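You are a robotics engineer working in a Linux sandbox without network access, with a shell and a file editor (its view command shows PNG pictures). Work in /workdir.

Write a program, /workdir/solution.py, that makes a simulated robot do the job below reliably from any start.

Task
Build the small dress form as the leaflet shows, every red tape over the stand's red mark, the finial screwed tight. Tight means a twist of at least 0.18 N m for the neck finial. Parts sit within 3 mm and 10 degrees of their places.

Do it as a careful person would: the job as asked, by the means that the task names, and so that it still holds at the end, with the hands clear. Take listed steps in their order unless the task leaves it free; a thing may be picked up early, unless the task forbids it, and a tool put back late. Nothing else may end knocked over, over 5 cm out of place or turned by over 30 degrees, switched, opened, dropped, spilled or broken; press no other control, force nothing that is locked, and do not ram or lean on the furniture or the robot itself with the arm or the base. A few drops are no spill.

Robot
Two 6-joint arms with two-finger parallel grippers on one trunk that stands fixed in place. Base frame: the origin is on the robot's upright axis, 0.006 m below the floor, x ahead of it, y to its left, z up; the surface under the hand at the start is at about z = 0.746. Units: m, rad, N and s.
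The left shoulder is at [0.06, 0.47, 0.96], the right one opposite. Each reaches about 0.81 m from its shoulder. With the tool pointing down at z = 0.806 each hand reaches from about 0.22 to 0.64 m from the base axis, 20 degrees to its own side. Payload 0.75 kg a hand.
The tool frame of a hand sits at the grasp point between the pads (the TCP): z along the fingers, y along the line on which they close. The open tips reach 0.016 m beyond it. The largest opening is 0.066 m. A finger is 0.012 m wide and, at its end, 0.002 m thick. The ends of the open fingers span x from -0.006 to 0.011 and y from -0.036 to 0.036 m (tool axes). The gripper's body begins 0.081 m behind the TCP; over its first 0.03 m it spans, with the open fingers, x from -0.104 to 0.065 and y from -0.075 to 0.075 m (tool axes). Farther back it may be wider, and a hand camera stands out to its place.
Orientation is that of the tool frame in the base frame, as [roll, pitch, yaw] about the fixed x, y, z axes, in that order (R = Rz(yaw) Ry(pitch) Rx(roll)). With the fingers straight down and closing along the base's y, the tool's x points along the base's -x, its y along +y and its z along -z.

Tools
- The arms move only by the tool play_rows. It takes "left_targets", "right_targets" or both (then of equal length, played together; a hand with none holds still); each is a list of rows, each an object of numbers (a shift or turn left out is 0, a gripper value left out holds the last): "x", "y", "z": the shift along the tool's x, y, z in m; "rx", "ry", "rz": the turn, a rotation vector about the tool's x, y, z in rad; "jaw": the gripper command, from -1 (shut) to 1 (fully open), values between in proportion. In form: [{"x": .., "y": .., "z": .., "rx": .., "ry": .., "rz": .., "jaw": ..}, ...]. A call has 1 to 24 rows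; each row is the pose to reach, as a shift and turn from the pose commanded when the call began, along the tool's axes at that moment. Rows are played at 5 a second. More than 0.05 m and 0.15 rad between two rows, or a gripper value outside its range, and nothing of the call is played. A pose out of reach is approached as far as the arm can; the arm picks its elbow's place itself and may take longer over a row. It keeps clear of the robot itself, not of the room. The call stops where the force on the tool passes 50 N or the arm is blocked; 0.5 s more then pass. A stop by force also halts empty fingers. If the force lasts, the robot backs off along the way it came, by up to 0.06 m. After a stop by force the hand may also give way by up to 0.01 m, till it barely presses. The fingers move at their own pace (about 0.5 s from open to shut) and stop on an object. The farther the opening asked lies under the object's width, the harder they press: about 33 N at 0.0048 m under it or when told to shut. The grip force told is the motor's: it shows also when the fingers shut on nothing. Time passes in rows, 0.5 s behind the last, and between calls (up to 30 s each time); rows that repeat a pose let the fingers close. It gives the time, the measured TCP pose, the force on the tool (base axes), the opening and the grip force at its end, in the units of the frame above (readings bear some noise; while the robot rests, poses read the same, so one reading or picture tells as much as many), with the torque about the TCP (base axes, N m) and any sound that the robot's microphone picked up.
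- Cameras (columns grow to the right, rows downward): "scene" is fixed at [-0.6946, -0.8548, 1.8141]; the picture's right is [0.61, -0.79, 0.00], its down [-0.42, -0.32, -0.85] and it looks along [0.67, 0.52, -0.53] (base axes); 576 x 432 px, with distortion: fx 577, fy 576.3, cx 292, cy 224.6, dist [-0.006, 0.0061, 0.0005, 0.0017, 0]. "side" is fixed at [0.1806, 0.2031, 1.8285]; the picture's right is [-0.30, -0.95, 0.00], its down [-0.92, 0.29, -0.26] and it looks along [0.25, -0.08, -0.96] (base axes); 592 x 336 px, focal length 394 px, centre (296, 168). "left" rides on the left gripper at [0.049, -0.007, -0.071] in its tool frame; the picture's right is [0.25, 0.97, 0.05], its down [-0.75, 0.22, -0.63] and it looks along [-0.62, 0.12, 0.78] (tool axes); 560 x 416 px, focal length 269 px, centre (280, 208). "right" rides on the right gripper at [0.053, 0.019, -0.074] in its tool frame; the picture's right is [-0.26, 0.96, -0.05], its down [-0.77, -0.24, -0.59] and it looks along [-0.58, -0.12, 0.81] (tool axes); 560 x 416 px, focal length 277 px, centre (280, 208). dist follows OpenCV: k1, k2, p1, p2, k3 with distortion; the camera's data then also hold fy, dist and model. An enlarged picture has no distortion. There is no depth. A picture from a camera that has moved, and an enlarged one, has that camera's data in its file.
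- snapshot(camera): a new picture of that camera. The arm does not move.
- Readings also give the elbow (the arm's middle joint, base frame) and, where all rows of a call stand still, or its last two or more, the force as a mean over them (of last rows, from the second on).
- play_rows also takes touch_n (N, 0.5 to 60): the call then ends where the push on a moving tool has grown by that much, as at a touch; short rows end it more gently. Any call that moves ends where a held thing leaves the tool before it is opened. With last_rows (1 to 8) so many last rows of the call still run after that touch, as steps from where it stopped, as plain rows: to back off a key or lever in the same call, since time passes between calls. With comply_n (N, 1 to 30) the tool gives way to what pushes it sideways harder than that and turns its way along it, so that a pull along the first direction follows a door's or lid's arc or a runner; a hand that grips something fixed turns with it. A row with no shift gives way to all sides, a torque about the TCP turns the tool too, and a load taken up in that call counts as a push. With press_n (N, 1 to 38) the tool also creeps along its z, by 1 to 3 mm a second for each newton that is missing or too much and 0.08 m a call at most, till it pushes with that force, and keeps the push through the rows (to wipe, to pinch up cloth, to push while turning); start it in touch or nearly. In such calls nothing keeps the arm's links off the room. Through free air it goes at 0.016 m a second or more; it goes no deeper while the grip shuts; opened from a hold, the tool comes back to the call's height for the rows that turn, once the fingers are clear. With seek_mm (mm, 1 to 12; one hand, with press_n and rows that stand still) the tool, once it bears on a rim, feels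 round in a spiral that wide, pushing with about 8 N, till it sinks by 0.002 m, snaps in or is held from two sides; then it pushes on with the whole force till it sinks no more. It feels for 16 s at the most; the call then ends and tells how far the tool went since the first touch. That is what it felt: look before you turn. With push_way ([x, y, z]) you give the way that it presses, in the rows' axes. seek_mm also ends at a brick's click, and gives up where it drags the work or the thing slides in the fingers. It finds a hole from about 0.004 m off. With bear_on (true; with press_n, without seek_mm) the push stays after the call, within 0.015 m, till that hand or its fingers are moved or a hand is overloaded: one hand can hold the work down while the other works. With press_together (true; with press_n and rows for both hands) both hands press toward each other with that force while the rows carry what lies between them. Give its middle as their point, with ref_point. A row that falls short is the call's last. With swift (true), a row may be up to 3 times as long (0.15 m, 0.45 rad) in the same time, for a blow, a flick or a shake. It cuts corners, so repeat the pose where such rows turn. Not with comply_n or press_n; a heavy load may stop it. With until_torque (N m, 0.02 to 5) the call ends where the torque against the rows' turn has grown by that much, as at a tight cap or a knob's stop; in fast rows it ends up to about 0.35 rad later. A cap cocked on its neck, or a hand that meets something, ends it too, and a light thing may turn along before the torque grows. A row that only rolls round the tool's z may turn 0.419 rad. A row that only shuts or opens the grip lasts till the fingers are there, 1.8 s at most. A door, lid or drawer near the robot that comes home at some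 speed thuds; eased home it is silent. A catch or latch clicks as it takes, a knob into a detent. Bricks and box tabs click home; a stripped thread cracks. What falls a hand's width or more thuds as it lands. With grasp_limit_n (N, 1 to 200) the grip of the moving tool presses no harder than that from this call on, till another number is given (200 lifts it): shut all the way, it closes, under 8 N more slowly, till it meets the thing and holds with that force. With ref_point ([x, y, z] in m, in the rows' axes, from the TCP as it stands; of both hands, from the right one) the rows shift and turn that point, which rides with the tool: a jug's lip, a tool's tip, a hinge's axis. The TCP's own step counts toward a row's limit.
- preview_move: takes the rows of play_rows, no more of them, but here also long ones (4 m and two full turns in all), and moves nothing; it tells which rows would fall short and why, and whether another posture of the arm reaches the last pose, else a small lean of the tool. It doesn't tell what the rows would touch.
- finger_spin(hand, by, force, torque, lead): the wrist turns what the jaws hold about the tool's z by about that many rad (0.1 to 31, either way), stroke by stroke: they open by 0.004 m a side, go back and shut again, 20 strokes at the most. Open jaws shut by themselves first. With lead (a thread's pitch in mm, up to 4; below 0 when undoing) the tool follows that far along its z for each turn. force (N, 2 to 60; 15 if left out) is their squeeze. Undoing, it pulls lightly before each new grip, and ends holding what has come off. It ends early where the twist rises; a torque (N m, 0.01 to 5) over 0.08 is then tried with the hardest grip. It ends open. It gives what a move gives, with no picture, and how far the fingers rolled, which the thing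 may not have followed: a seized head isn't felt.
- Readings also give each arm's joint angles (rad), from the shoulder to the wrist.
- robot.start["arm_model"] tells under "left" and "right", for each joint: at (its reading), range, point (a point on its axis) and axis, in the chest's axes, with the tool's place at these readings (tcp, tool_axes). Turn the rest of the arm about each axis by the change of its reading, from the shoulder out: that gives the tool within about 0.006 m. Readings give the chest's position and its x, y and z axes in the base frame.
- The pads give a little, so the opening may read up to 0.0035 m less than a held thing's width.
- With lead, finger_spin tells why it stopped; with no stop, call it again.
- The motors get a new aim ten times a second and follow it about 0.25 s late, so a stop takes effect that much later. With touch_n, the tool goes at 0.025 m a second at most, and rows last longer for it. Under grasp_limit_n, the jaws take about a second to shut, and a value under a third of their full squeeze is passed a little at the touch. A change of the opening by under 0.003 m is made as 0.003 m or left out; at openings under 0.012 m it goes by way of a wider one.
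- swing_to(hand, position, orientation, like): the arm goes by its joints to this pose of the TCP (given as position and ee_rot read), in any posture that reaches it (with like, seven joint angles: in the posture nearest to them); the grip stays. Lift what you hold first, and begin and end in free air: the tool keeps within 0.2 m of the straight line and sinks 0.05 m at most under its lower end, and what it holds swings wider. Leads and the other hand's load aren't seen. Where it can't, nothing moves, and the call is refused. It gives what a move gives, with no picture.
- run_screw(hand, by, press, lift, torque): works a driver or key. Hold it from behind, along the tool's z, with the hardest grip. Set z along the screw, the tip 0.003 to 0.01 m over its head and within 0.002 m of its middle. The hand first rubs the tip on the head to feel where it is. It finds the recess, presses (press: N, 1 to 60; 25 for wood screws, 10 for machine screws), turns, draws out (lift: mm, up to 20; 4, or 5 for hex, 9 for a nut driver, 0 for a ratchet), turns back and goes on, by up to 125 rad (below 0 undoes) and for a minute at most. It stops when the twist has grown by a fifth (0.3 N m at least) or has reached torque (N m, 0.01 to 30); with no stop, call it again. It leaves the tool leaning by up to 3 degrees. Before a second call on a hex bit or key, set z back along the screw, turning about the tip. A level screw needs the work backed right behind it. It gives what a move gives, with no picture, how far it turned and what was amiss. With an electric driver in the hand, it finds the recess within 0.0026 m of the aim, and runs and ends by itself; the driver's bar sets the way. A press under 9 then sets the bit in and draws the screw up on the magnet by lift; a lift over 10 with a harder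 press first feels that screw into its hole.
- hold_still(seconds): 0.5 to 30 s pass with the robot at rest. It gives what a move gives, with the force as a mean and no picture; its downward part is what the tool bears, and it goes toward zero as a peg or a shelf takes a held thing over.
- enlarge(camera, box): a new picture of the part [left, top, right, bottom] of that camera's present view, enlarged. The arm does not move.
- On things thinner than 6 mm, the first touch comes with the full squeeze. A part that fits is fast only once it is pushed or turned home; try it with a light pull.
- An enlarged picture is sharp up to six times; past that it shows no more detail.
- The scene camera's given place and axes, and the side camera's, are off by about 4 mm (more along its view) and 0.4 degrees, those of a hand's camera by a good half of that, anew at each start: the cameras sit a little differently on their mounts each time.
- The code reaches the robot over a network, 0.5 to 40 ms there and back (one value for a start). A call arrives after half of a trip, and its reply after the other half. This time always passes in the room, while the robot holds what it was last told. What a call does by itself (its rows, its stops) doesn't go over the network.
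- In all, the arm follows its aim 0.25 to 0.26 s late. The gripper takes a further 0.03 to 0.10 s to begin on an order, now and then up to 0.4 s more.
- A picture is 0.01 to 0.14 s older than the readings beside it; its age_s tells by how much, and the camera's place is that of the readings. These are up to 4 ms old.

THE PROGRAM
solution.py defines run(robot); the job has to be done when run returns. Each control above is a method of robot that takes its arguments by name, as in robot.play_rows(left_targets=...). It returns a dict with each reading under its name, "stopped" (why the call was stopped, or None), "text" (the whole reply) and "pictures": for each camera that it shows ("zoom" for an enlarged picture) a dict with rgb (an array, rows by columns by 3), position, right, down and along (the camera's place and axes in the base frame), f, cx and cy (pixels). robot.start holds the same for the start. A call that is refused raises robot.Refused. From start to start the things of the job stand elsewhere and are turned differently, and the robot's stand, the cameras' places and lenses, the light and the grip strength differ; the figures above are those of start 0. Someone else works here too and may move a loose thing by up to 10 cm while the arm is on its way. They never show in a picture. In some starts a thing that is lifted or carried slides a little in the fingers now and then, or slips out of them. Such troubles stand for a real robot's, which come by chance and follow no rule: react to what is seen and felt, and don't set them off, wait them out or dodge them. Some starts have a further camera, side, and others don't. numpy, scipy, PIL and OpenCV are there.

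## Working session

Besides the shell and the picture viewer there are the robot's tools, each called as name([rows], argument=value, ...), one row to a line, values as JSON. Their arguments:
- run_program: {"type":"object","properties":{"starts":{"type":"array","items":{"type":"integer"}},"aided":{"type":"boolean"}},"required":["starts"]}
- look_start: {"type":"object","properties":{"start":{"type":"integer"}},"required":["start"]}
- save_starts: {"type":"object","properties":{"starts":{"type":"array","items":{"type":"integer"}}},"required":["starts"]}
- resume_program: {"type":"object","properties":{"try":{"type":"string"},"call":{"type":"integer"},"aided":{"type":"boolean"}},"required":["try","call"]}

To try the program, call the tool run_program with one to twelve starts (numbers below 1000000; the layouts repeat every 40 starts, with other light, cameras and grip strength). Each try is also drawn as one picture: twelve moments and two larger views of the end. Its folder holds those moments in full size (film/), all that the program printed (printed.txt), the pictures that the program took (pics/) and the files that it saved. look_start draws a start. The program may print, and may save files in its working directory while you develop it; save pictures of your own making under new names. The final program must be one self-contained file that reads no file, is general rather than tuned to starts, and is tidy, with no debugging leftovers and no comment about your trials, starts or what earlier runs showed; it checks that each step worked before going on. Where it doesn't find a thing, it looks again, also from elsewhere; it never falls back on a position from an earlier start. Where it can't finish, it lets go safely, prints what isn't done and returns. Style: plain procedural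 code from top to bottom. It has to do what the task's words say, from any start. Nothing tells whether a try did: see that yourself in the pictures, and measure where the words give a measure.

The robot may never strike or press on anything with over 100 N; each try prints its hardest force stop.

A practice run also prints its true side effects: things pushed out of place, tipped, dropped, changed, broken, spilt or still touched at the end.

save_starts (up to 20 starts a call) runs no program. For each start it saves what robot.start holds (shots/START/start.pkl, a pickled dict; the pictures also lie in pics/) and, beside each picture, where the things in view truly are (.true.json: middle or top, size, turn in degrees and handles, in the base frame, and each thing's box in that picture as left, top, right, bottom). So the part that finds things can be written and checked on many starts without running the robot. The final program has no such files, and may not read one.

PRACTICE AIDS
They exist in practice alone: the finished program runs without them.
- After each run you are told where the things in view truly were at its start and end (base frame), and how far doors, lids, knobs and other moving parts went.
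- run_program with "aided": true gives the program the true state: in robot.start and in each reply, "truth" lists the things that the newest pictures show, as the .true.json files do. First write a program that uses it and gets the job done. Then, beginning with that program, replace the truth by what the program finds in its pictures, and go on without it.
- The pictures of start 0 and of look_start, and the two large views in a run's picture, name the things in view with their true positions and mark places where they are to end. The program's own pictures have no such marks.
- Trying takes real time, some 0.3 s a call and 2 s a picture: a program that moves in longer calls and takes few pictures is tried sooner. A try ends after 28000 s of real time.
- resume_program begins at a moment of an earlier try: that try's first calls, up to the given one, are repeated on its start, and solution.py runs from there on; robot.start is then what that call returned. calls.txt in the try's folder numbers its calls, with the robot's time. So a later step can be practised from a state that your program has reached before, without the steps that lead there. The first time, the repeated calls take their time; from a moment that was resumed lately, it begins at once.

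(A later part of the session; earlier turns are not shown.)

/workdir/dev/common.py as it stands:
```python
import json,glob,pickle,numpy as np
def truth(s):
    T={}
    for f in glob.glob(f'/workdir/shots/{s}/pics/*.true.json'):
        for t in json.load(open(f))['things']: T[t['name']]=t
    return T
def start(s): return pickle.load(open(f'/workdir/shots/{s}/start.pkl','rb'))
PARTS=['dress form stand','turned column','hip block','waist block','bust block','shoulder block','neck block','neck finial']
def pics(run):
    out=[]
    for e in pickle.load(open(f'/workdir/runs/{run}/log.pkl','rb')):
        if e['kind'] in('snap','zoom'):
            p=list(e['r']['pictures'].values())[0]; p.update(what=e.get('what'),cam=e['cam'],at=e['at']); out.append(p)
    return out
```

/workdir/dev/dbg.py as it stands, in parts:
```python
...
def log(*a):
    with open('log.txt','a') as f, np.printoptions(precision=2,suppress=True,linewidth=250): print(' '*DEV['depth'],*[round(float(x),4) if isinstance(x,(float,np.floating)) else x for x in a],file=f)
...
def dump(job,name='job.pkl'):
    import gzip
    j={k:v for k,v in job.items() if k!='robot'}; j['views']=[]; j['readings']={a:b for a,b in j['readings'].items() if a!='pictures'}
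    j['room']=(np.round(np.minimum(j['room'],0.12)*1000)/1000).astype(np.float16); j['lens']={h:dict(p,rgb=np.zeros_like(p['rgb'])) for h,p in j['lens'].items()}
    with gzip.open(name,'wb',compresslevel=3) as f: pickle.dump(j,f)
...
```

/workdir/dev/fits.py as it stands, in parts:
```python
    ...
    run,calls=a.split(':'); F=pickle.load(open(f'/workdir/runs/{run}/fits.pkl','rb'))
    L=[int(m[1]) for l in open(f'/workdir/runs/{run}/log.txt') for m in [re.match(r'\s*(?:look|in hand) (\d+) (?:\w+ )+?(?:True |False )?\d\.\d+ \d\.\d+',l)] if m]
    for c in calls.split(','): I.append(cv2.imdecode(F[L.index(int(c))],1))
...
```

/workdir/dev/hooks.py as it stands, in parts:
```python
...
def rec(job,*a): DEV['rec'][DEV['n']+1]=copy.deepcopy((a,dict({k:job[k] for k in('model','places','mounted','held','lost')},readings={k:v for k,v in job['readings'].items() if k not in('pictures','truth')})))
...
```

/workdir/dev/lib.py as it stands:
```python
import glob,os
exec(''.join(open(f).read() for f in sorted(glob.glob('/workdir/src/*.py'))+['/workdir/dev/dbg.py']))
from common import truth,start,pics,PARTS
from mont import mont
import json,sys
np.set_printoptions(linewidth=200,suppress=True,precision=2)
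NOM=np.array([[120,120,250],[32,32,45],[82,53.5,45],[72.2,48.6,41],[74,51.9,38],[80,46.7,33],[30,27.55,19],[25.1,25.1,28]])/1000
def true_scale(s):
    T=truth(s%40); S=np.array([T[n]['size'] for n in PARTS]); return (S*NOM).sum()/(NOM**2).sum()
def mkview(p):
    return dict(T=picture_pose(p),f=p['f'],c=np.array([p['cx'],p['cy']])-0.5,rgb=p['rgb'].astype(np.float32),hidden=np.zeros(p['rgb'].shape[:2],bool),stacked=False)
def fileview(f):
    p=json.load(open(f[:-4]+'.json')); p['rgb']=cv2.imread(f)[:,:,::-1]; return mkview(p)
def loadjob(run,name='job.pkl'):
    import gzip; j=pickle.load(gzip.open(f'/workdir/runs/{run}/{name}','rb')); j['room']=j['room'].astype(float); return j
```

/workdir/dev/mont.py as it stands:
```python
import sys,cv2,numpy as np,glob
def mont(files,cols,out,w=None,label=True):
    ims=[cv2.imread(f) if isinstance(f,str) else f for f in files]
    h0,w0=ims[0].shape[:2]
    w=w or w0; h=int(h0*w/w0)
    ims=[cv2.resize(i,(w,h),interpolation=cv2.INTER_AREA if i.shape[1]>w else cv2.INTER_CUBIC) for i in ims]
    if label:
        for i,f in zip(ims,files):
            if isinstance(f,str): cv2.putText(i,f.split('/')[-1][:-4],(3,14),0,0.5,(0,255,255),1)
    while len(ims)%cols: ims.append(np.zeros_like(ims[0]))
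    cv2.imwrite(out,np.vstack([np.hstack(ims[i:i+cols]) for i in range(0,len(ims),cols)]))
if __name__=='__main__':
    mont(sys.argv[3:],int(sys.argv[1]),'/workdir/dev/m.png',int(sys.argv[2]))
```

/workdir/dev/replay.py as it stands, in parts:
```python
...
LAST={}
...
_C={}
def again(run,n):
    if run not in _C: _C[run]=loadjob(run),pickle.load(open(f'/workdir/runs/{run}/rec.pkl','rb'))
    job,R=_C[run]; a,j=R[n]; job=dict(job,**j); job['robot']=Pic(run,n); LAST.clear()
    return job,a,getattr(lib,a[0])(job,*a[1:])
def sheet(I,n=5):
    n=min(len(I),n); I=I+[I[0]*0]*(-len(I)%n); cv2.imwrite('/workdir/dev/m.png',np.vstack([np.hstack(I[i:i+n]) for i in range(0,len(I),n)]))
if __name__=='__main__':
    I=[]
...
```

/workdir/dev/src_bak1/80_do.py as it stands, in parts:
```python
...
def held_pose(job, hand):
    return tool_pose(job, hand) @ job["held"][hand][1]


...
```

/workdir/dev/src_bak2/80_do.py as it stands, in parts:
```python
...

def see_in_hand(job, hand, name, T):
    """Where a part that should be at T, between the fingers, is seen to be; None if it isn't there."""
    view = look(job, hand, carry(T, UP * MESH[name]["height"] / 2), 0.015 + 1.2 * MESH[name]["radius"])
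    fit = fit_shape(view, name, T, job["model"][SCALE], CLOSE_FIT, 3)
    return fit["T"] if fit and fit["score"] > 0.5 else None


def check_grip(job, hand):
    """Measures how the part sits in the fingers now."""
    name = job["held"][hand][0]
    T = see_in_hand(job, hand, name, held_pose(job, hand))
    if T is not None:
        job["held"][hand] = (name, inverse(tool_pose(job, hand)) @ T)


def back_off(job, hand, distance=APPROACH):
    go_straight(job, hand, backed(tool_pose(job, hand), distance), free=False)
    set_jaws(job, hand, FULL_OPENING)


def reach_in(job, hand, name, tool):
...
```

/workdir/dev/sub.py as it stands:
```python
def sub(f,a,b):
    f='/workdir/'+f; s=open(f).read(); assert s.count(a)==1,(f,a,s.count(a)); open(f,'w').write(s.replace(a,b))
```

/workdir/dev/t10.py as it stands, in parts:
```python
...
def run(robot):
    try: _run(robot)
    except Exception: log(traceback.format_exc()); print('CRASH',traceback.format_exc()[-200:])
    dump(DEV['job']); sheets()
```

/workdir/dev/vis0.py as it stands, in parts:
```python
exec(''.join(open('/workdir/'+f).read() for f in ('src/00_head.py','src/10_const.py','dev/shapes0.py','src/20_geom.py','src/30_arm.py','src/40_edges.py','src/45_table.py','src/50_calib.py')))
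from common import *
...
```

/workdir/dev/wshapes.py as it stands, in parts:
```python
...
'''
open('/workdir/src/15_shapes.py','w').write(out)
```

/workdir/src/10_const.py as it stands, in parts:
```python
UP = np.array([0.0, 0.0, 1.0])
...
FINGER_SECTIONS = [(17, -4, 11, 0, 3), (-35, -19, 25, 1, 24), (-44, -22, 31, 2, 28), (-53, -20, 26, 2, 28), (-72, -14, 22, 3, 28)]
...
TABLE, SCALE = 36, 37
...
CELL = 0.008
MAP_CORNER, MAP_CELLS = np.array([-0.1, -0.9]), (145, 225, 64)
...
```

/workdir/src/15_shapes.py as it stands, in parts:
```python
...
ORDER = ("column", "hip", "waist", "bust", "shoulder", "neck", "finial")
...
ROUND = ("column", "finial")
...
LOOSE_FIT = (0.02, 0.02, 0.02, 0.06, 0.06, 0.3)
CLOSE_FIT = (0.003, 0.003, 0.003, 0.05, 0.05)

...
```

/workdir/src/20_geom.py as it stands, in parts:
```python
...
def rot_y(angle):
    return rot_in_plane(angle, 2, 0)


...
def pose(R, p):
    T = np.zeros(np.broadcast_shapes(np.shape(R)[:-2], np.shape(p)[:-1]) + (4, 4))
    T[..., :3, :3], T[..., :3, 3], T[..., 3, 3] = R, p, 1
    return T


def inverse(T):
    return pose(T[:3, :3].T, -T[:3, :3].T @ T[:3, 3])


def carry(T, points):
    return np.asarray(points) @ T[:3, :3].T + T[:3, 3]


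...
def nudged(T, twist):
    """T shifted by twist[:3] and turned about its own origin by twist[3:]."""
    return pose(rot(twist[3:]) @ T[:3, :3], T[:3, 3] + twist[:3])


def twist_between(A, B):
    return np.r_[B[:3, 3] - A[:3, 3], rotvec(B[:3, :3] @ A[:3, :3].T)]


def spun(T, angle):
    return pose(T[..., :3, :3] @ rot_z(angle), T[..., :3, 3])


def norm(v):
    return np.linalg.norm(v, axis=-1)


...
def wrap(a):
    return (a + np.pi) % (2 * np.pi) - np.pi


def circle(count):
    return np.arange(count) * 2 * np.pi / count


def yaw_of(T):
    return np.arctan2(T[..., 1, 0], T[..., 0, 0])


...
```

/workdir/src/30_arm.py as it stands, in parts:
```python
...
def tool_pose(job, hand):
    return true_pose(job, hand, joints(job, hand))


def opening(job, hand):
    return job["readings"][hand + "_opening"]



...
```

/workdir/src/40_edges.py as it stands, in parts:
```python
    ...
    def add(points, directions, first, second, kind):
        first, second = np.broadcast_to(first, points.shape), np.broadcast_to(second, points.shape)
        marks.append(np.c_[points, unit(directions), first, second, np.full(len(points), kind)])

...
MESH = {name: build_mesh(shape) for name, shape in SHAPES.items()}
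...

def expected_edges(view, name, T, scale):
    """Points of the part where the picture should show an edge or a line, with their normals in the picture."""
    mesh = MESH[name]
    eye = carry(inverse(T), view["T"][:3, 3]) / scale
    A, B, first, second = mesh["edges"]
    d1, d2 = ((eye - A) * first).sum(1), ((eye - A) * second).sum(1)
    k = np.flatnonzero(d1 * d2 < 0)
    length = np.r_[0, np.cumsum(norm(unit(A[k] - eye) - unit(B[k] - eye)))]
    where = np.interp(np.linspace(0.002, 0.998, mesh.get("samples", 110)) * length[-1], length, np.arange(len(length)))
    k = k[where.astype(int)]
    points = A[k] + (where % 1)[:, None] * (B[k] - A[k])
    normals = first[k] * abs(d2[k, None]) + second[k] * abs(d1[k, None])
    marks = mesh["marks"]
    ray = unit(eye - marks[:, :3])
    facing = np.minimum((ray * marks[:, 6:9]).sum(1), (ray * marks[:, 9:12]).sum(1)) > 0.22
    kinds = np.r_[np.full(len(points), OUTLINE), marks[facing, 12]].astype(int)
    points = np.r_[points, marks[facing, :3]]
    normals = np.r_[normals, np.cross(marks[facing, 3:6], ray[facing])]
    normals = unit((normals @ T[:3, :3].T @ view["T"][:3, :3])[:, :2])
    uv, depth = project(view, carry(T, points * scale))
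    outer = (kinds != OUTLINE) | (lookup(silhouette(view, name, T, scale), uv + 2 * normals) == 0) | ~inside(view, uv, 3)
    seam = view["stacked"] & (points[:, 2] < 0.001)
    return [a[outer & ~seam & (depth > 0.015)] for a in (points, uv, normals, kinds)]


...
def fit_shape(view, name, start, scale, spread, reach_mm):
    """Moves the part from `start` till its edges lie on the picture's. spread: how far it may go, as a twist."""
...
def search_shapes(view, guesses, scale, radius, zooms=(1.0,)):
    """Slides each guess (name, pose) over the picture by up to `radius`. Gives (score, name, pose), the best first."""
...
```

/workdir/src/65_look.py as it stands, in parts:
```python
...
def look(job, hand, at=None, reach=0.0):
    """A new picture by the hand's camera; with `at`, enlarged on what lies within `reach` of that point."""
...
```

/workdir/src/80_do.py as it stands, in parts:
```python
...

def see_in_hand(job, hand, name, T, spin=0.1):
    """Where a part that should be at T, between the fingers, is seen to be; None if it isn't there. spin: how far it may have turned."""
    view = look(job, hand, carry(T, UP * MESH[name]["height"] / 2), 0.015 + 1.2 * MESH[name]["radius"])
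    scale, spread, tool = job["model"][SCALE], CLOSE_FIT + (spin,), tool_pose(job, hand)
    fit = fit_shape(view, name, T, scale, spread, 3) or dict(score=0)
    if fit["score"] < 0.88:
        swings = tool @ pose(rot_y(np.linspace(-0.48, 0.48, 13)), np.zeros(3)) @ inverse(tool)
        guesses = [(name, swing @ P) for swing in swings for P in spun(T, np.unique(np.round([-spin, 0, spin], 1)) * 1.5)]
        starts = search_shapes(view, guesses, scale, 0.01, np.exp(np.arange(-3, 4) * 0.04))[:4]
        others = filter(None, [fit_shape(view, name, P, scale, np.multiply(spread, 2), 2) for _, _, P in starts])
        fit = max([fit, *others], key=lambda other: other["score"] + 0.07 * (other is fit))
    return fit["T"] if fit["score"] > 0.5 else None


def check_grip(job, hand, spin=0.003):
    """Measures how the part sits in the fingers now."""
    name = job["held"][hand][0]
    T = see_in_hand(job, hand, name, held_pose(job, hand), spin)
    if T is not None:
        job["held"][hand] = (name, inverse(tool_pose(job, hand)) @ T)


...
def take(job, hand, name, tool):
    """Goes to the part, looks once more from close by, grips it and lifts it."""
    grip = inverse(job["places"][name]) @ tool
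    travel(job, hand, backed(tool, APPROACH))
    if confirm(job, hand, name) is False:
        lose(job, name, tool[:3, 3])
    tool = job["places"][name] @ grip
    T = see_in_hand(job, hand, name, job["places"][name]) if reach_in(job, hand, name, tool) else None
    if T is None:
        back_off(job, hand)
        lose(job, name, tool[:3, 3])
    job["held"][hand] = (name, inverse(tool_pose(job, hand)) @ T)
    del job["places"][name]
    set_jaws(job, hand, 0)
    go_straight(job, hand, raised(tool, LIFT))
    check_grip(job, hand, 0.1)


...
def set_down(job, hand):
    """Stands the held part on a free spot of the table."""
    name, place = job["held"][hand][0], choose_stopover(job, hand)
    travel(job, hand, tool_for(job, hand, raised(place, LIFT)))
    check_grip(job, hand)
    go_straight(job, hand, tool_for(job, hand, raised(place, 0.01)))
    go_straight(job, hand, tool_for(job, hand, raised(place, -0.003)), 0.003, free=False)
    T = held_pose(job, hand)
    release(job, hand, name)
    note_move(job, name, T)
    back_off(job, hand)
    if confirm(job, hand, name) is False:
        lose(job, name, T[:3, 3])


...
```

View /workdir/dev/m.png

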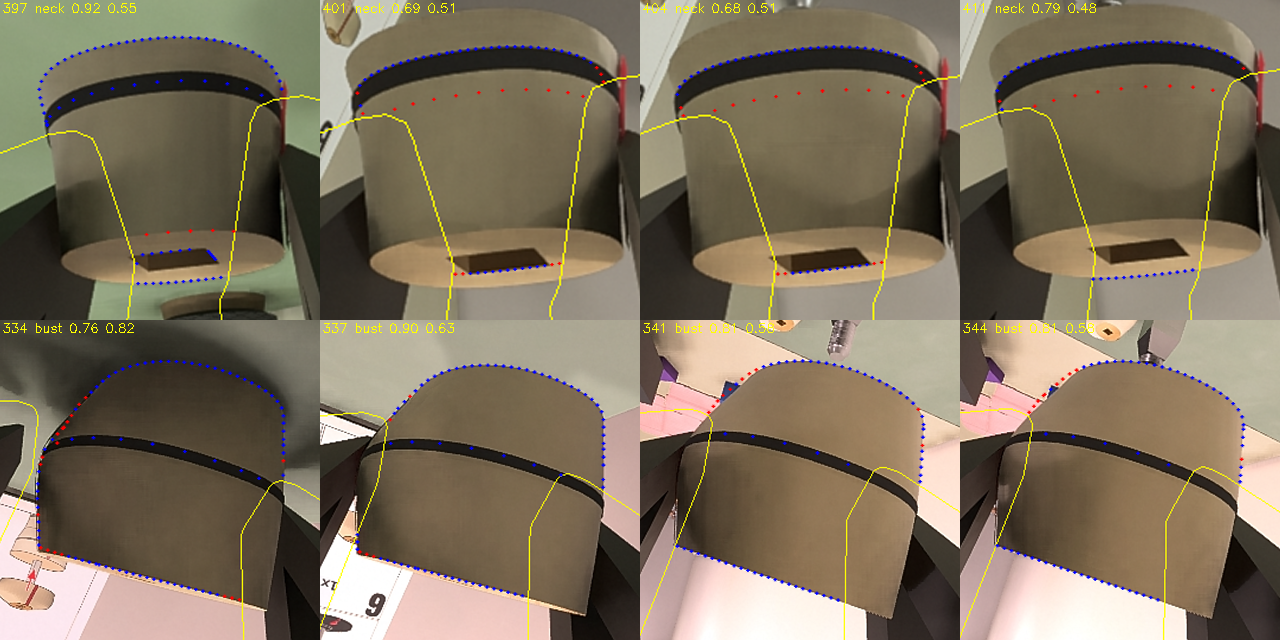

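```bash
cd /workdir/dev && cat > evh.py <<'EOF'
from replay import *
import re
from multiprocessing import Pool
def vec(s): return np.array(s.split(),float)
def centre(job,n,T): return carry(T,UP*MESH[n]['height']*job['model'][SCALE]/2+[0,(MESH[n]['rows'][:,3].max()-MESH[n]['rows'][:,2].max())/2,0])
def one(run):
    out=[]; L=open(f'/workdir/runs/{run}/log.txt').read(); rng=np.random.default_rng(0); cnt={}
    E=[(m[1],vec(m[2])) for m in re.finditer(r'look \d+ (\w+) \w+ True .*err \[(.*?)\]',L)]
    for m in re.finditer(r'in hand (\d+) (\w+) .*moved \[(.*?)\] err \[(.*?)\]',L):
        n,name,mv,e=int(m[1]),m[2],vec(m[3]),vec(m[4]); cnt[name]=cnt.get(name,0)+1
        if cnt[name]>7 or run[:3]=='026' and name=='finial' and cnt[name]>3: continue
        job,a,r=again(run,n,False); hand,T=a[1],a[3]; old=nudged(T,mv/np.repeat([1000,57.3],3)); bias=np.median([v[:4] for h,v in E if h==hand],0)
        def er(r): return np.r_[(centre(job,name,r)-centre(job,name,old))*1000+e[:3]-bias[:3],(np.degrees(wrap(yaw_of(r)-yaw_of(old)))+e[3]-bias[3])*(name not in ROUND)] if r is not None else np.full(4,99.)
        r=lib.see_in_hand(job,hand,name,T); sc=LAST['fit']['score'] if LAST else 0; tool=tool_pose(job,hand); B=r if r is not None else T
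        P=tool@pose(rot_y(rng.uniform(-.2,.2)),rng.uniform(-.004,.004,3)*[1,.2,1])@inverse(tool)@spun(B,rng.uniform(-.1,.1)); r2=lib.see_in_hand(job,hand,name,P)
        d=twist_between(B,r2)*np.repeat([1000,57.3],3) if r2 is not None else np.full(6,99.)
        out.append((run,n,name,abs(tool[2,2])>0.8,sc,er(old),er(r),er(r2),norm(d[:3]),norm(d[3:5])))
    return out
if __name__=='__main__':
    runs=[os.path.basename(os.path.dirname(f)) for p in sys.argv[1:] for f in sorted(glob.glob(f'/workdir/runs/{p}*/rec.pkl'))]
    R=sum(Pool(2).map(one,runs,1),[]); pickle.dump(R,open('evh.pkl','wb')); pc=lambda v:np.percentile(v,[50,90,100]).round(1)
    for name in ORDER:
        for steep in(0,1):
            S=[r for r in R if r[2]==name and r[3]==steep]
            if S: print('%-8s'%name,steep,'%3d'%len(S),'score',np.percentile([r[4] for r in S],[0,10,50]).round(2),'yaw old/new/pert',*[pc([abs(r[k][3]) for r in S]) for k in(5,6,7)],'pos',pc([norm(r[6][:3]) for r in S]),'rep',pc([r[8] for r in S]),pc([r[9] for r in S]))
    print([(r[0][4:],r[1],r[2]) for r in R if norm(r[6][:3])>4.5 or abs(r[6][3])>4]); print('rep',[(r[0][4:],r[1],r[2],round(r[8])) for r in R if r[8]>2])
EOF
python3 - <<'EOF'
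from sub import sub
sub('dev/replay.py','def again(run,n):','def again(run,n,do=True):')
sub('dev/replay.py',"return job,a,getattr(lib,a[0])(job,*a[1:])","return job,a,do and getattr(lib,a[0])(job,*(a[1:4] if a[0]=='see_in_hand' else a[1:]))")
EOF
export OMP_NUM_THREADS=1 OPENBLAS_NUM_THREADS=1; time python3 evh.py 026 029
python3 - <<'EOF'
from sub import sub
s=open('/workdir/src/80_do.py').read()
a,b=s.index('def see_in_hand'),s.index('    if T is not None:\n        job["held"]')
s=s[:a]+'''def see_in_hand(job, hand, name, T):
    """Where a part that should be at T, between the fingers, is seen to be; None if it isn't there."""
    view = look(job, hand, carry(T, UP * MESH[name]["height"] / 2), 0.015 + 1.2 * MESH[name]["radius"])
    scale, tool = job["model"][SCALE], tool_pose(job, hand)
    view.update(hidden=np.zeros_like(view["hidden"]), fingers=(tool, opening(job, hand)))
    fits = [(0.03, fit_shape(view, name, T, scale, STILL_FIT, 0.7)), (0, fit_shape(view, name, T, scale, CLOSE_FIT, 3))]
    if not any(fit and fit["score"] > 0.9 for _, fit in fits):
        swings = tool @ pose(rot_y(np.linspace(-0.48, 0.48, 13)), np.zeros(3)) @ inverse(tool)
        guesses = [(name, swing @ spun(T, turn)) for swing in swings for turn in (-0.12, 0, 0.12)]
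        starts = search_shapes(view, guesses, scale, 0.01, np.exp(np.arange(-3, 4) * 0.04))[:5]
        fits += [(-0.04, fit_shape(view, name, P, scale, CLOSE_FIT, 2)) for _, _, P in starts]
    fits = [(fit["score"] + bonus, fit["T"]) for bonus, fit in fits if fit and fit["score"] > 0.5]
    return max(fits, key=lambda fit: fit[0], default=(0, None))[1]


def check_grip(job, hand):
    """Measures how the part sits in the fingers now."""
    name = job["held"][hand][0]
    T = see_in_hand(job, hand, name, held_pose(job, hand))
'''+s[b:]
open('/workdir/src/80_do.py','w').write(s.replace('check_grip(job, hand, 0.1)','check_grip(job, hand)'))
sub('src/15_shapes.py','CLOSE_FIT = (0.003, 0.003, 0.003, 0.05, 0.05)','CLOSE_FIT = (0.004, 0.004, 0.004, 0.1, 0.1, 0.1)\nSTILL_FIT = (0.0005, 0.0005, 0.0005, 0.005, 0.005, 0.003)')
sub('src/40_edges.py','''def expected_edges(''','''def behind_fingers(view, points):
    """Which points the fingers hide, for a view in which a part may stand in front of them."""
    if "fingers" not in view:
        return np.zeros(len(points), bool)
    tool, jaws = view["fingers"]
    x, y, z = 1000 * carry(inverse(tool), np.linspace(points, view["T"][:3, 3], 20)).T
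    levels, *sides = np.array(FINGER_SECTIONS[::-1]).T
    low, high, inner, outer = (np.interp(z, levels, side) for side in sides)
    out = abs(y) - 500 * jaws
    return ((z < levels[-1]) & (x > low) & (x < high) & (out > inner + 0.5) & (out < outer + 2)).any(1)


def expected_edges(''')
sub('src/40_edges.py','''    return [a[outer & ~seam & (depth > 0.015)] for''','''    kept = outer & ~seam & (depth > 0.015) & ~behind_fingers(view, carry(T, points * scale))
    return [a[kept] for''')
EOF
time python3 evh.py 026 029
```

```text
column   0  61 score [0.56 0.94 0.98] yaw old/new/pert [0. 0. 0.] [0. 0. 0.] [0. 0. 0.] pos [1.  1.9 3. ] rep [0.1 0.4 2. ] [0.2 1.3 2.6]
column   1   9 score [0.85 0.87 0.93] yaw old/new/pert [0. 0. 0.] [0. 0. 0.] [0. 0. 0.] pos [2.2 2.9 3. ] rep [0.4 5.4 7.9] [0.5 6.4 9.4]
hip      0  59 score [0.65 0.74 0.87] yaw old/new/pert [  0.4   1.3 107.6] [  0.5   1.4 108.1] [  0.6   2.2 108.3] pos [  1.3   2.8 302. ] rep [0.1 0.7 1.4] [0.1 1.  2.9]
hip      1  21 score [0.92 0.94 0.97] yaw old/new/pert [0.3 0.6 0.8] [0.3 0.6 0.8] [0.3 0.5 0.8] pos [ 1.3  2.9 49.6] rep [0.  0.  0.1] [0.  0.1 0.1]
waist    0  47 score [0.76 0.81 0.86] yaw old/new/pert [  0.8   2.1 155. ] [  0.8   2.1 156.8] [  0.8   4.5 156.7] pos [  1.    2.7 351. ] rep [0.1 0.6 4.4] [0.1 1.  4.5]
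waist    1  19 score [0.78 0.84 0.96] yaw old/new/pert [ 0.3  0.6 26.5] [ 0.3  0.6 26.4] [ 0.3  0.6 26.4] pos [  1.8  12.6 246.3] rep [0.  0.  0.1] [0.  0.1 0.1]
bust     0  45 score [0.67 0.73 0.85] yaw old/new/pert [ 0.8  8.5 92.7] [ 0.7  4.6 92.6] [ 1.7  4.7 99.2] pos [  1.5   4.3 308.4] rep [0.2 2.1 4.2] [0.1 1.6 5.3]
bust     1  18 score [0.69 0.82 0.89] yaw old/new/pert [0.2 0.9 1.1] [0.3 0.7 1.1] [0.2 0.8 1.1] pos [ 1.   2.9 50.5] rep [0.  0.  0.1] [0.  0.1 0.3]
shoulder 0  12 score [0.72 0.75 0.83] yaw old/new/pert [0.3 0.8 1. ] [0.3 0.8 1. ] [ 0.4  1.  99. ] pos [1.3 2.  2.3] rep [  0.1   0.2 171.5] [  0.    0.2 140. ]
shoulder 1  44 score [0.83 0.84 0.92] yaw old/new/pert [ 0.3  0.8 86.8] [ 0.3  0.8 87. ] [ 0.3  0.8 87. ] pos [  1.4   4.  347.4] rep [0.  0.  0.1] [0.  0.1 0.2]
neck     0  15 score [0.74 0.76 0.87] yaw old/new/pert [0.7 4.1 4.2] [ 1.4  5.3 12.3] [ 1.1 10.2 13.1] pos [1.7 7.8 8.7] rep [0.3 2.6 3.5] [0.2 2.4 8.1]
neck     1  38 score [0.7  0.77 0.88] yaw old/new/pert [  0.4   0.9 158.5] [  0.5   1.1 158.7] [  0.5   1.2 160.7] pos [  1.3   4.1 317. ] rep [0.1 3.2 9.5] [0.2 5.7 7.8]
finial   1  52 score [0.85 0.9  0.97] yaw old/new/pert [0. 0. 0.] [0. 0. 0.] [0. 0. 0.] pos [  1.   44.4 313.4] rep [ 0.4  3.3 18.9] [ 1.5  8.6 21.8]
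[('start5', 463, 'neck'), ('start11', 401, 'neck'), ('start11', 404, 'neck'), ('start11', 411, 'neck'), ('start11', 417, 'neck'), ('start11', 425, 'neck'), ('start12', 231, 'hip'), ('start12', 344, 'bust'), ('start12', 357, 'bust'), ('start12', 360, 'bust'), ('start13', 413, 'bust'), ('start13', 418, 'bust'), ('start13', 421, 'bust'), ('start2', 207, 'hip'), ('start2', 234, 'hip'), ('start2', 238, 'hip'), ('start2', 241, 'hip'), ('start2', 271, 'waist'), ('start2', 273, 'waist'), ('start2', 299, 'waist'), ('start2', 302, 'waist'), ('start2', 306, 'waist'), ('start2', 309, 'waist'), ('start2', 345, 'bust'), ('start2', 373, 'bust'), ('start2', 377, 'bust'), ('start2', 380, 'bust'), ('start2', 412, 'shoulder'), ('start2', 416, 'shoulder'), ('start2', 419, 'shoulder'), ('start2', 452, 'neck'), ('start2', 456, 'neck'), ('start2', 459, 'neck'), ('start2', 494, 'finial'), ('start2', 498, 'finial'), ('start2', 502, 'finial'), ('start2', 514, 'finial'), ('start2', 527, 'finial'), ('start2', 541, 'finial')]
rep [('start0', 296, 'waist', 4), ('start0', 327, 'bust', 3), ('start0', 447, 'neck', 5), ('start0', 451, 'neck', 5), ('start0', 454, 'neck', 5), ('start0', 481, 'finial', 9), ('start27', 216, 'column', 8), ('start27', 506, 'neck', 2), ('start27', 592, 'finial', 2), ('start27', 596, 'finial', 3), ('start3', 171, 'column', 5), ('start3', 360, 'bust', 3), ('start3', 462, 'neck', 3), ('start3', 492, 'finial', 2), ('start3', 496, 'finial', 2), ('start5', 531, 'finial', 19), ('start1', 313, 'shoulder', 171), ('start1', 395, 'finial', 2), ('start11', 298, 'bust', 4), ('start11', 302, 'bust', 4), ('start11', 417, 'neck', 4), ('start11', 425, 'neck', 3), ('start13', 492, 'neck', 2), ('start13', 538, 'finial', 2), ('start13', 546, 'finial', 18), ('start2', 377, 'bust', 2), ('start2', 456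, 'neck', 9), ('start2', 502, 'finial', 3), ('start6', 412, 'neck', 2), ('start7', 513, 'finial', 4), ('start7', 516, 'finial', 7), ('start7', 545, 'finial', 3), ('start7', 549, 'finial', 3), ('start8', 480, 'finial', 3), ('start8', 495, 'finial', 3)]
column   0  61 score [0.56 0.9  0.96] yaw old/new/pert [0. 0. 0.] [0. 0. 0.] [0. 0. 0.] pos [1.  1.9 3. ] rep [0.1 0.2 0.3] [0.2 0.4 0.7]
column   1   9 score [0.91 0.91 0.92] yaw old/new/pert [0. 0. 0.] [0. 0. 0.] [0. 0. 0.] pos [1.8 3.  3. ] rep [0.2 0.5 0.6] [0.2 0.7 0.8]
hip      0  59 score [0.67 0.71 0.82] yaw old/new/pert [  0.4   1.3 107.6] [  0.3   1.2 107.6] [  0.4   2.  108.1] pos [  1.3   2.6 302.1] rep [0.1 0.5 2.1] [0.1 0.3 0.9]
hip      1  21 score [0.93 0.94 0.96] yaw old/new/pert [0.3 0.6 0.8] [0.3 0.6 0.7] [0.3 0.5 0.8] pos [ 1.3  2.9 49.6] rep [0.  0.2 0.3] [0.1 0.2 0.5]
waist    0  47 score [0.71 0.74 0.83] yaw old/new/pert [  0.8   2.1 155. ] [  0.6   1.5 155. ] [  0.6   1.8 156.1] pos [  1.    2.7 351.3] rep [0.2 0.4 1.1] [0.2 0.5 1.3]
waist    1  19 score [0.8  0.85 0.95] yaw old/new/pert [ 0.3  0.6 26.5] [ 0.4  0.6 26.5] [ 0.3  0.6 26.5] pos [  1.8  12.6 246.2] rep [0.  0.1 0.1] [0.  0.1 0.2]
bust     0  45 score [0.66 0.75 0.8 ] yaw old/new/pert [ 0.8  8.5 92.7] [ 0.8  4.8 92.7] [ 0.9  2.7 91.8] pos [  1.5   4.2 308.4] rep [0.2 0.9 2.1] [0.1 0.9 1.9]
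bust     1  18 score [0.72 0.82 0.89] yaw old/new/pert [0.2 0.9 1.1] [0.1 0.9 0.9] [0.3 0.9 1. ] pos [ 1.   2.9 50.5] rep [0.  0.1 0.3] [0.1 0.2 0.4]
shoulder 0  12 score [0.72 0.74 0.83] yaw old/new/pert [0.3 0.8 1. ] [0.2 0.6 0.8] [0.4 1.  1.1] pos [1.3 2.1 2.3] rep [0.1 0.2 0.3] [0.1 0.3 0.4]
shoulder 1  44 score [0.82 0.84 0.91] yaw old/new/pert [ 0.3  0.8 86.8] [ 0.2  0.9 87.3] [ 0.3  0.8 87.3] pos [  1.4   4.  347.4] rep [0.  0.1 0.2] [0.1 0.2 0.4]
neck     0  15 score [0.74 0.74 0.82] yaw old/new/pert [0.7 4.1 4.2] [1.6 3.8 7.1] [ 1.8  8.9 18. ] pos [1.1 6.1 6.8] rep [0.2 1.2 1.9] [0.3 1.3 3.7]
neck     1  38 score [0.75 0.81 0.88] yaw old/new/pert [  0.4   0.9 158.5] [  0.4   1.  158.5] [  0.5   1.5 158.6] pos [  1.3   4.1 317. ] rep [0.1 1.4 2. ] [0.2 4.6 5.9]
finial   1  52 score [0.84 0.89 0.94] yaw old/new/pert [0. 0. 0.] [0. 0. 0.] [0. 0. 0.] pos [  1.   44.4 313.5] rep [0.1 0.7 2. ] [0.5 2.2 7.5]
[('start0', 324, 'bust'), ('start5', 470, 'neck'), ('start11', 404, 'neck'), ('start11', 411, 'neck'), ('start11', 417, 'neck'), ('start11', 425, 'neck'), ('start12', 231, 'hip'), ('start13', 413, 'bust'), ('start13', 418, 'bust'), ('start13', 421, 'bust'), ('start2', 207, 'hip'), ('start2', 234, 'hip'), ('start2', 238, 'hip'), ('start2', 241, 'hip'), ('start2', 271, 'waist'), ('start2', 273, 'waist'), ('start2', 299, 'waist'), ('start2', 302, 'waist'), ('start2', 306, 'waist'), ('start2', 309, 'waist'), ('start2', 345, 'bust'), ('start2', 373, 'bust'), ('start2', 377, 'bust'), ('start2', 380, 'bust'), ('start2', 412, 'shoulder'), ('start2', 416, 'shoulder'), ('start2', 419, 'shoulder'), ('start2', 452, 'neck'), ('start2', 456, 'neck'), ('start2', 459, 'neck'), ('start2', 494, 'finial'), ('start2', 498, 'finial'), ('start2', 502, 'finial'), ('start2', 514, 'finial'),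 ('start2', 527, 'finial'), ('start2', 541, 'finial')]
rep [('start1', 395, 'finial', 2), ('start13', 413, 'bust', 2), ('start13', 421, 'bust', 2), ('start8', 280, 'hip', 2)]
real	0m39.270s
user	1m10.594s
sys	0m1.339s

real	0m59.039s
user	1m50.543s
sys	0m1.082s
```

```bash
cd /workdir/dev && sed -i "s/for f in sorted(glob.glob(f'\/workdir\/runs\/{p}\*\/rec.pkl'))\]/for f in sorted(glob.glob(f'\/workdir\/runs\/{p}*\/rec.pkl')) if '029_start2\/' not in f]/" evh.py && python3 -c "
import pickle,numpy as np
np.set_printoptions(precision=1,suppress=True)
for r in pickle.load(open('evh.pkl','rb')):
    if r[2]=='neck' and not r[3] or r[4]<0.66: print(r[0],r[1],r[2],round(r[4],2),r[6],r[7])"; python3 replay.py 029_start11:401,404,411 026_start5:470 029_start13:413 026_start0:324 029_start12:341,231
```

```text
026_start5 460 neck 0.82 [ 0.6 -2.7 -0.7  2.1] [ 0.6 -2.7 -0.7  1.8]
026_start5 463 neck 0.77 [ 0.5 -1.7 -0.8  1.6] [ 0.5 -1.1 -1.8  9.4]
026_start5 467 neck 0.8 [ 0.9 -0.8 -1.   1.9] [-0.1 -0.8 -0.7  2.9]
026_start5 470 neck 0.85 [ 0.2 -0.4 -0.6  4.1] [ 0.  -0.4 -0.5  3. ]
029_start11 394 neck 0.96 [ 0.4 -0.5  0.3  0.4] [ 0.5 -0.6  0.3 -0.3]
029_start11 397 neck 0.88 [ 0.6 -0.3  0.2 -0.6] [ 0.4  0.   0.4 -0.6]
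029_start11 401 neck 0.77 [-0.  -0.8  0.7 -0.8] [ 0.  -0.7  0.7 -1. ]
029_start11 404 neck 0.74 [2.  5.3 0.9 7.1] [ 1.6  4.5  1.1 18. ]
029_start11 411 neck 0.74 [2.2 6.4 1.1 1.6] [1.9 4.7 1.5 8.2]
029_start11 417 neck 0.74 [1.4 6.1 0.1 2.7] [1.3 5.5 0.3 7.3]
029_start11 425 neck 0.74 [1.6 5.4 0.9 3.3] [1.6 5.5 0.9 7.4]
029_start6 201 column 0.56 [ 1.3 -0.6  0.4 -0. ] [ 1.3 -0.6  0.5 -0. ]
029_start7 477 neck 0.91 [ 0.1  0.1 -0.2 -0. ] [ 0.2  0.2 -0.2 -1.2]
029_start7 480 neck 0.91 [-0.   0.1  0.1 -0.9] [-0.1  0.1  0.1  0.3]
029_start7 484 neck 0.88 [-0.  -0.9 -0.5  0.6] [-0.  -0.7 -0.4 -1.1]
029_start7 487 neck 0.86 [ 0.4 -0.5 -0.2  0.7] [ 0.4 -0.4 -0.2  0.9]
029_start8 362 bust 0.66 [-0.7  0.3  1.1  0.5] [-0.7  0.3  1.2  0.5]
```

View /workdir/dev/m.png

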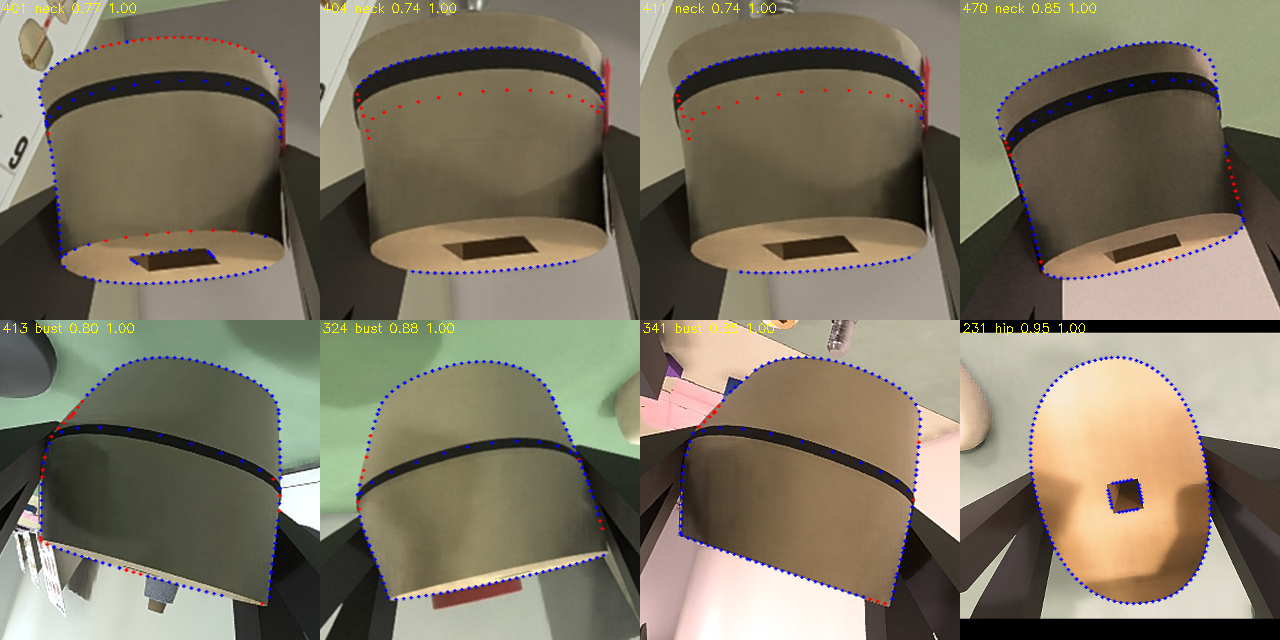

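```bash
cd /workdir && python3 - <<'EOF'
import re,glob,numpy as np
np.set_printoptions(precision=1,suppress=True,linewidth=200)
for f in sorted(glob.glob('runs/02[69]*/log.txt')):
    L=open(f).read(); o=[]; seen=set()
    for m in re.finditer(r'AT TIP (\w+) (\w).*\n.*lag (\S+) \[(.*?)\].*\n.*\((tip.*?)\) lag (\S+) \[(.*?)\]',L):
        if m[1] in seen: continue
        seen.add(m[1]); d=lambda s:np.hypot(*map(float,s.split())); o.append('%s%s %4s/%.1f %s'%(m[1][:2],m[2].upper(),m[3],d(m[4]),'%4s/%.1f'%(m[6],d(m[7])) if m[5]=='tip-22' else '  miss  '))
    print('%-3s'%f[14:-8],'|'.join(o[:6]))
for f in sorted(glob.glob('runs/029*/log.txt')):
    L=open(f).read(); S=re.findall(r'STROKE.*',L)
    if S: print(f[14:-8],re.findall(r'AT TIP finial.*\n.*lag (\S+)',L),len(S),S[0].split()[4],[re.search(r'free.*\] 0',s)[0][:-2][-75:] for s in S[-1:]],S[0].split()[-1],S[-1].split()[-1])
EOF
```

```text
0   coL  0.9/1.4  2.4/0.1|hiL -0.8/1.7 -0.7/0.9|waL  0.3/0.5  0.4/1.4|buL  0.0/0.9  1.2/0.7|shL  0.9/0.4  1.0/0.7|neL -0.4/1.4  0.6/0.6
27  coL -0.0/0.9  1.4/1.0|hiR  2.7/1.3 -3.2/0.3|waR  7.3/2.3   miss  |buL  1.7/1.4  3.8/0.5|shL  0.7/0.9  0.9/0.7|neL  7.7/0.9   miss  
3   coL  0.0/0.4 -0.3/0.5|hiL  0.3/0.1  0.0/0.6|waL  0.4/0.7 -0.5/0.4|buR -0.1/0.5  0.9/0.4|shR  3.0/0.8  4.4/0.3|neL  0.3/0.7  0.6/0.7
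5   coR  0.4/1.3  0.5/0.9|hiR -1.5/1.3 -0.7/0.5|waL -0.4/1.5 -0.1/0.7|buL  0.6/0.7  4.3/0.5|shR  3.8/2.5 -2.3/1.0|neR  5.2/0.8 -0.4/0.7
1   coR  0.6/0.4  0.0/0.7|hiR  0.4/0.8 -0.4/0.8|waR  2.8/0.9  4.0/1.1|buL  2.2/0.4  1.6/0.6|shL  0.2/0.9 -0.2/0.6|neR -0.3/0.8 -2.3/0.1
10  
11  coL -0.2/1.4  0.7/1.8|hiR -0.3/0.7  1.0/0.9|waL  0.0/0.9  0.7/0.6|buR -2.5/0.6  3.2/0.3|shL  0.3/0.7  0.5/0.4|neR  5.7/1.4   miss  
12  coL  2.1/1.0  2.4/0.9|hiR  1.3/0.5  3.0/0.7|waL -2.1/0.7  7.9/0.9|buL -0.0/0.8 13.0/1.2
13  coL  3.5/2.9 14.0/5.6|hiR  0.3/0.5  0.8/0.2|waL -0.5/1.3  0.5/0.2|buL  0.7/0.9  0.1/1.5|shL  1.4/0.6  1.6/0.4|neR  1.3/0.6  4.1/0.9
17  coR  1.2/0.7  1.5/0.5|hiR -1.9/1.2  1.9/0.2
2   coR -3.0/2.1  1.4/0.8|hiL -0.6/1.1 -0.0/0.4|waL  2.1/1.4  1.6/0.6|buL -0.0/0.3 -0.4/0.6|shL  0.2/0.4 -0.1/0.8|neL -0.3/0.4 -1.1/0.5
4   coR  2.6/1.1  8.5/2.2|hiL  1.0/1.9  0.7/0.5
6   coL -0.0/0.4  1.0/1.1|hiL -0.7/0.5  0.2/0.3|waL  1.6/2.3  3.2/1.2|buL  0.3/0.5 -0.8/0.6|shL -1.8/0.6 -0.0/0.5|neL -2.2/0.1 -1.3/0.3
7   coR -0.1/1.7  1.4/1.5|hiL  1.1/0.3  2.1/0.4|waL  0.5/0.5  0.2/0.3|buL  0.5/1.0  0.2/0.1|shL  2.0/0.4  4.5/0.7|neL  0.6/0.4  0.6/0.7
8   coR  0.4/0.3  0.5/0.7|hiL  1.1/0.6  1.8/0.2|waR  0.1/0.9  1.0/0.2|buL -0.5/0.4  0.9/1.0|shR  0.8/0.7 -0.1/0.6|neL -2.3/1.8  1.0/0.8
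9   
1 ['5.4'] 15 8.0 ['free 0.03 felt [ 8 10 15  8 11 12 12 12 15 16 18 17 23 29]'] -177.0 -177.0
13 ['6.9', '9.2', '6.9'] 15 6.6 ['free 0.04 felt [ 4  8 23 23 27]'] 1.0 -3.0
2 ['6.1', '8.4', '8.4', '6.9'] 15 7.8 ['free 0.03 felt [ 0 -2  1  3  8  3  4 16 14 18 21 24]'] 8.0 8.0
6 ['6.7', '7.5', '3.1'] 12 5.3 ['free 0.03 felt [11 12 18 16 20 22 28]'] 61.0 59.0
7 ['3.8'] 12 6.1 ['free 0.03 felt [ 0 -3  3  9  7 11  9 10 16 13 16 20 18 18 23 25]'] 177.0 176.0
8 ['7.4', '7.8', '8.1', '4.6'] 12 6.4 ['free 0.04 felt [-2 -2  3  4  3 10  8 10 14 14 18 15 22 23 17 24]'] -90.0 -91.0
```

```bash
cd /workdir/dev && cat > mapv.py <<'EOF'
from lib import *
def mapim(job,z=0.02,k=5):
    R=job['room'][:,:,int(z/CELL)]; H=(job['room']<0).sum(2); im=np.zeros(R.shape+(3,),np.uint8)+90; im[job['table']>0]=(120,190,120); im[R<0]=np.c_[H*0,H*0+30,np.minimum(80+H*5,255)].reshape(R.shape[0],3,-1).transpose(0,2,1)[R<0]
    im=cv2.resize(im,None,fx=k,fy=k,interpolation=cv2.INTER_NEAREST); P=lambda p:tuple(int(v) for v in (((np.array(p[:2])-MAP_CORNER)/CELL+.5)*k)[::-1])
    for n,T in job['places'].items():
        cv2.polylines(im,[np.array([P(p) for p in carry(T,MESH[n]['V'][0]*job['model'][SCALE])])],True,(255,255,255),2); cv2.circle(im,P(carry(T,MESH[n]['V'][0,54])),3,(0,0,255),-1)
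    im=np.ascontiguousarray(im[::-1,::-1]); h,w=im.shape[:2]
    for n,T in job['places'].items(): p=P(T[:3,3]); cv2.putText(im,n[:2],(w-p[0]-8,h-p[1]+4),0,0.45,(0,0,0))
    return im[25*k:130*k,45*k:180*k]
if __name__=='__main__':
    rows=[]
    for r in sys.argv[1:]:
        r,_,p=r.partition(':'); m=mapim(loadjob(r,'job%s.pkl'%p),k=4); f=glob.glob(f'/workdir/runs/{r}/pics/000_side.png')+glob.glob(f'/workdir/runs/{r}/pics/000_scene.png'); s=cv2.imread(f[0]); s=cv2.resize(s,(m.shape[1],s.shape[0]*m.shape[1]//s.shape[1]))[:306]
        rows.append(np.vstack([m,s]))
    cv2.imwrite('m.png',np.hstack(rows))
EOF
python3 mapv.py 029_start4 029_start9 029_start10 029_start17
```

```text
(no output)
```

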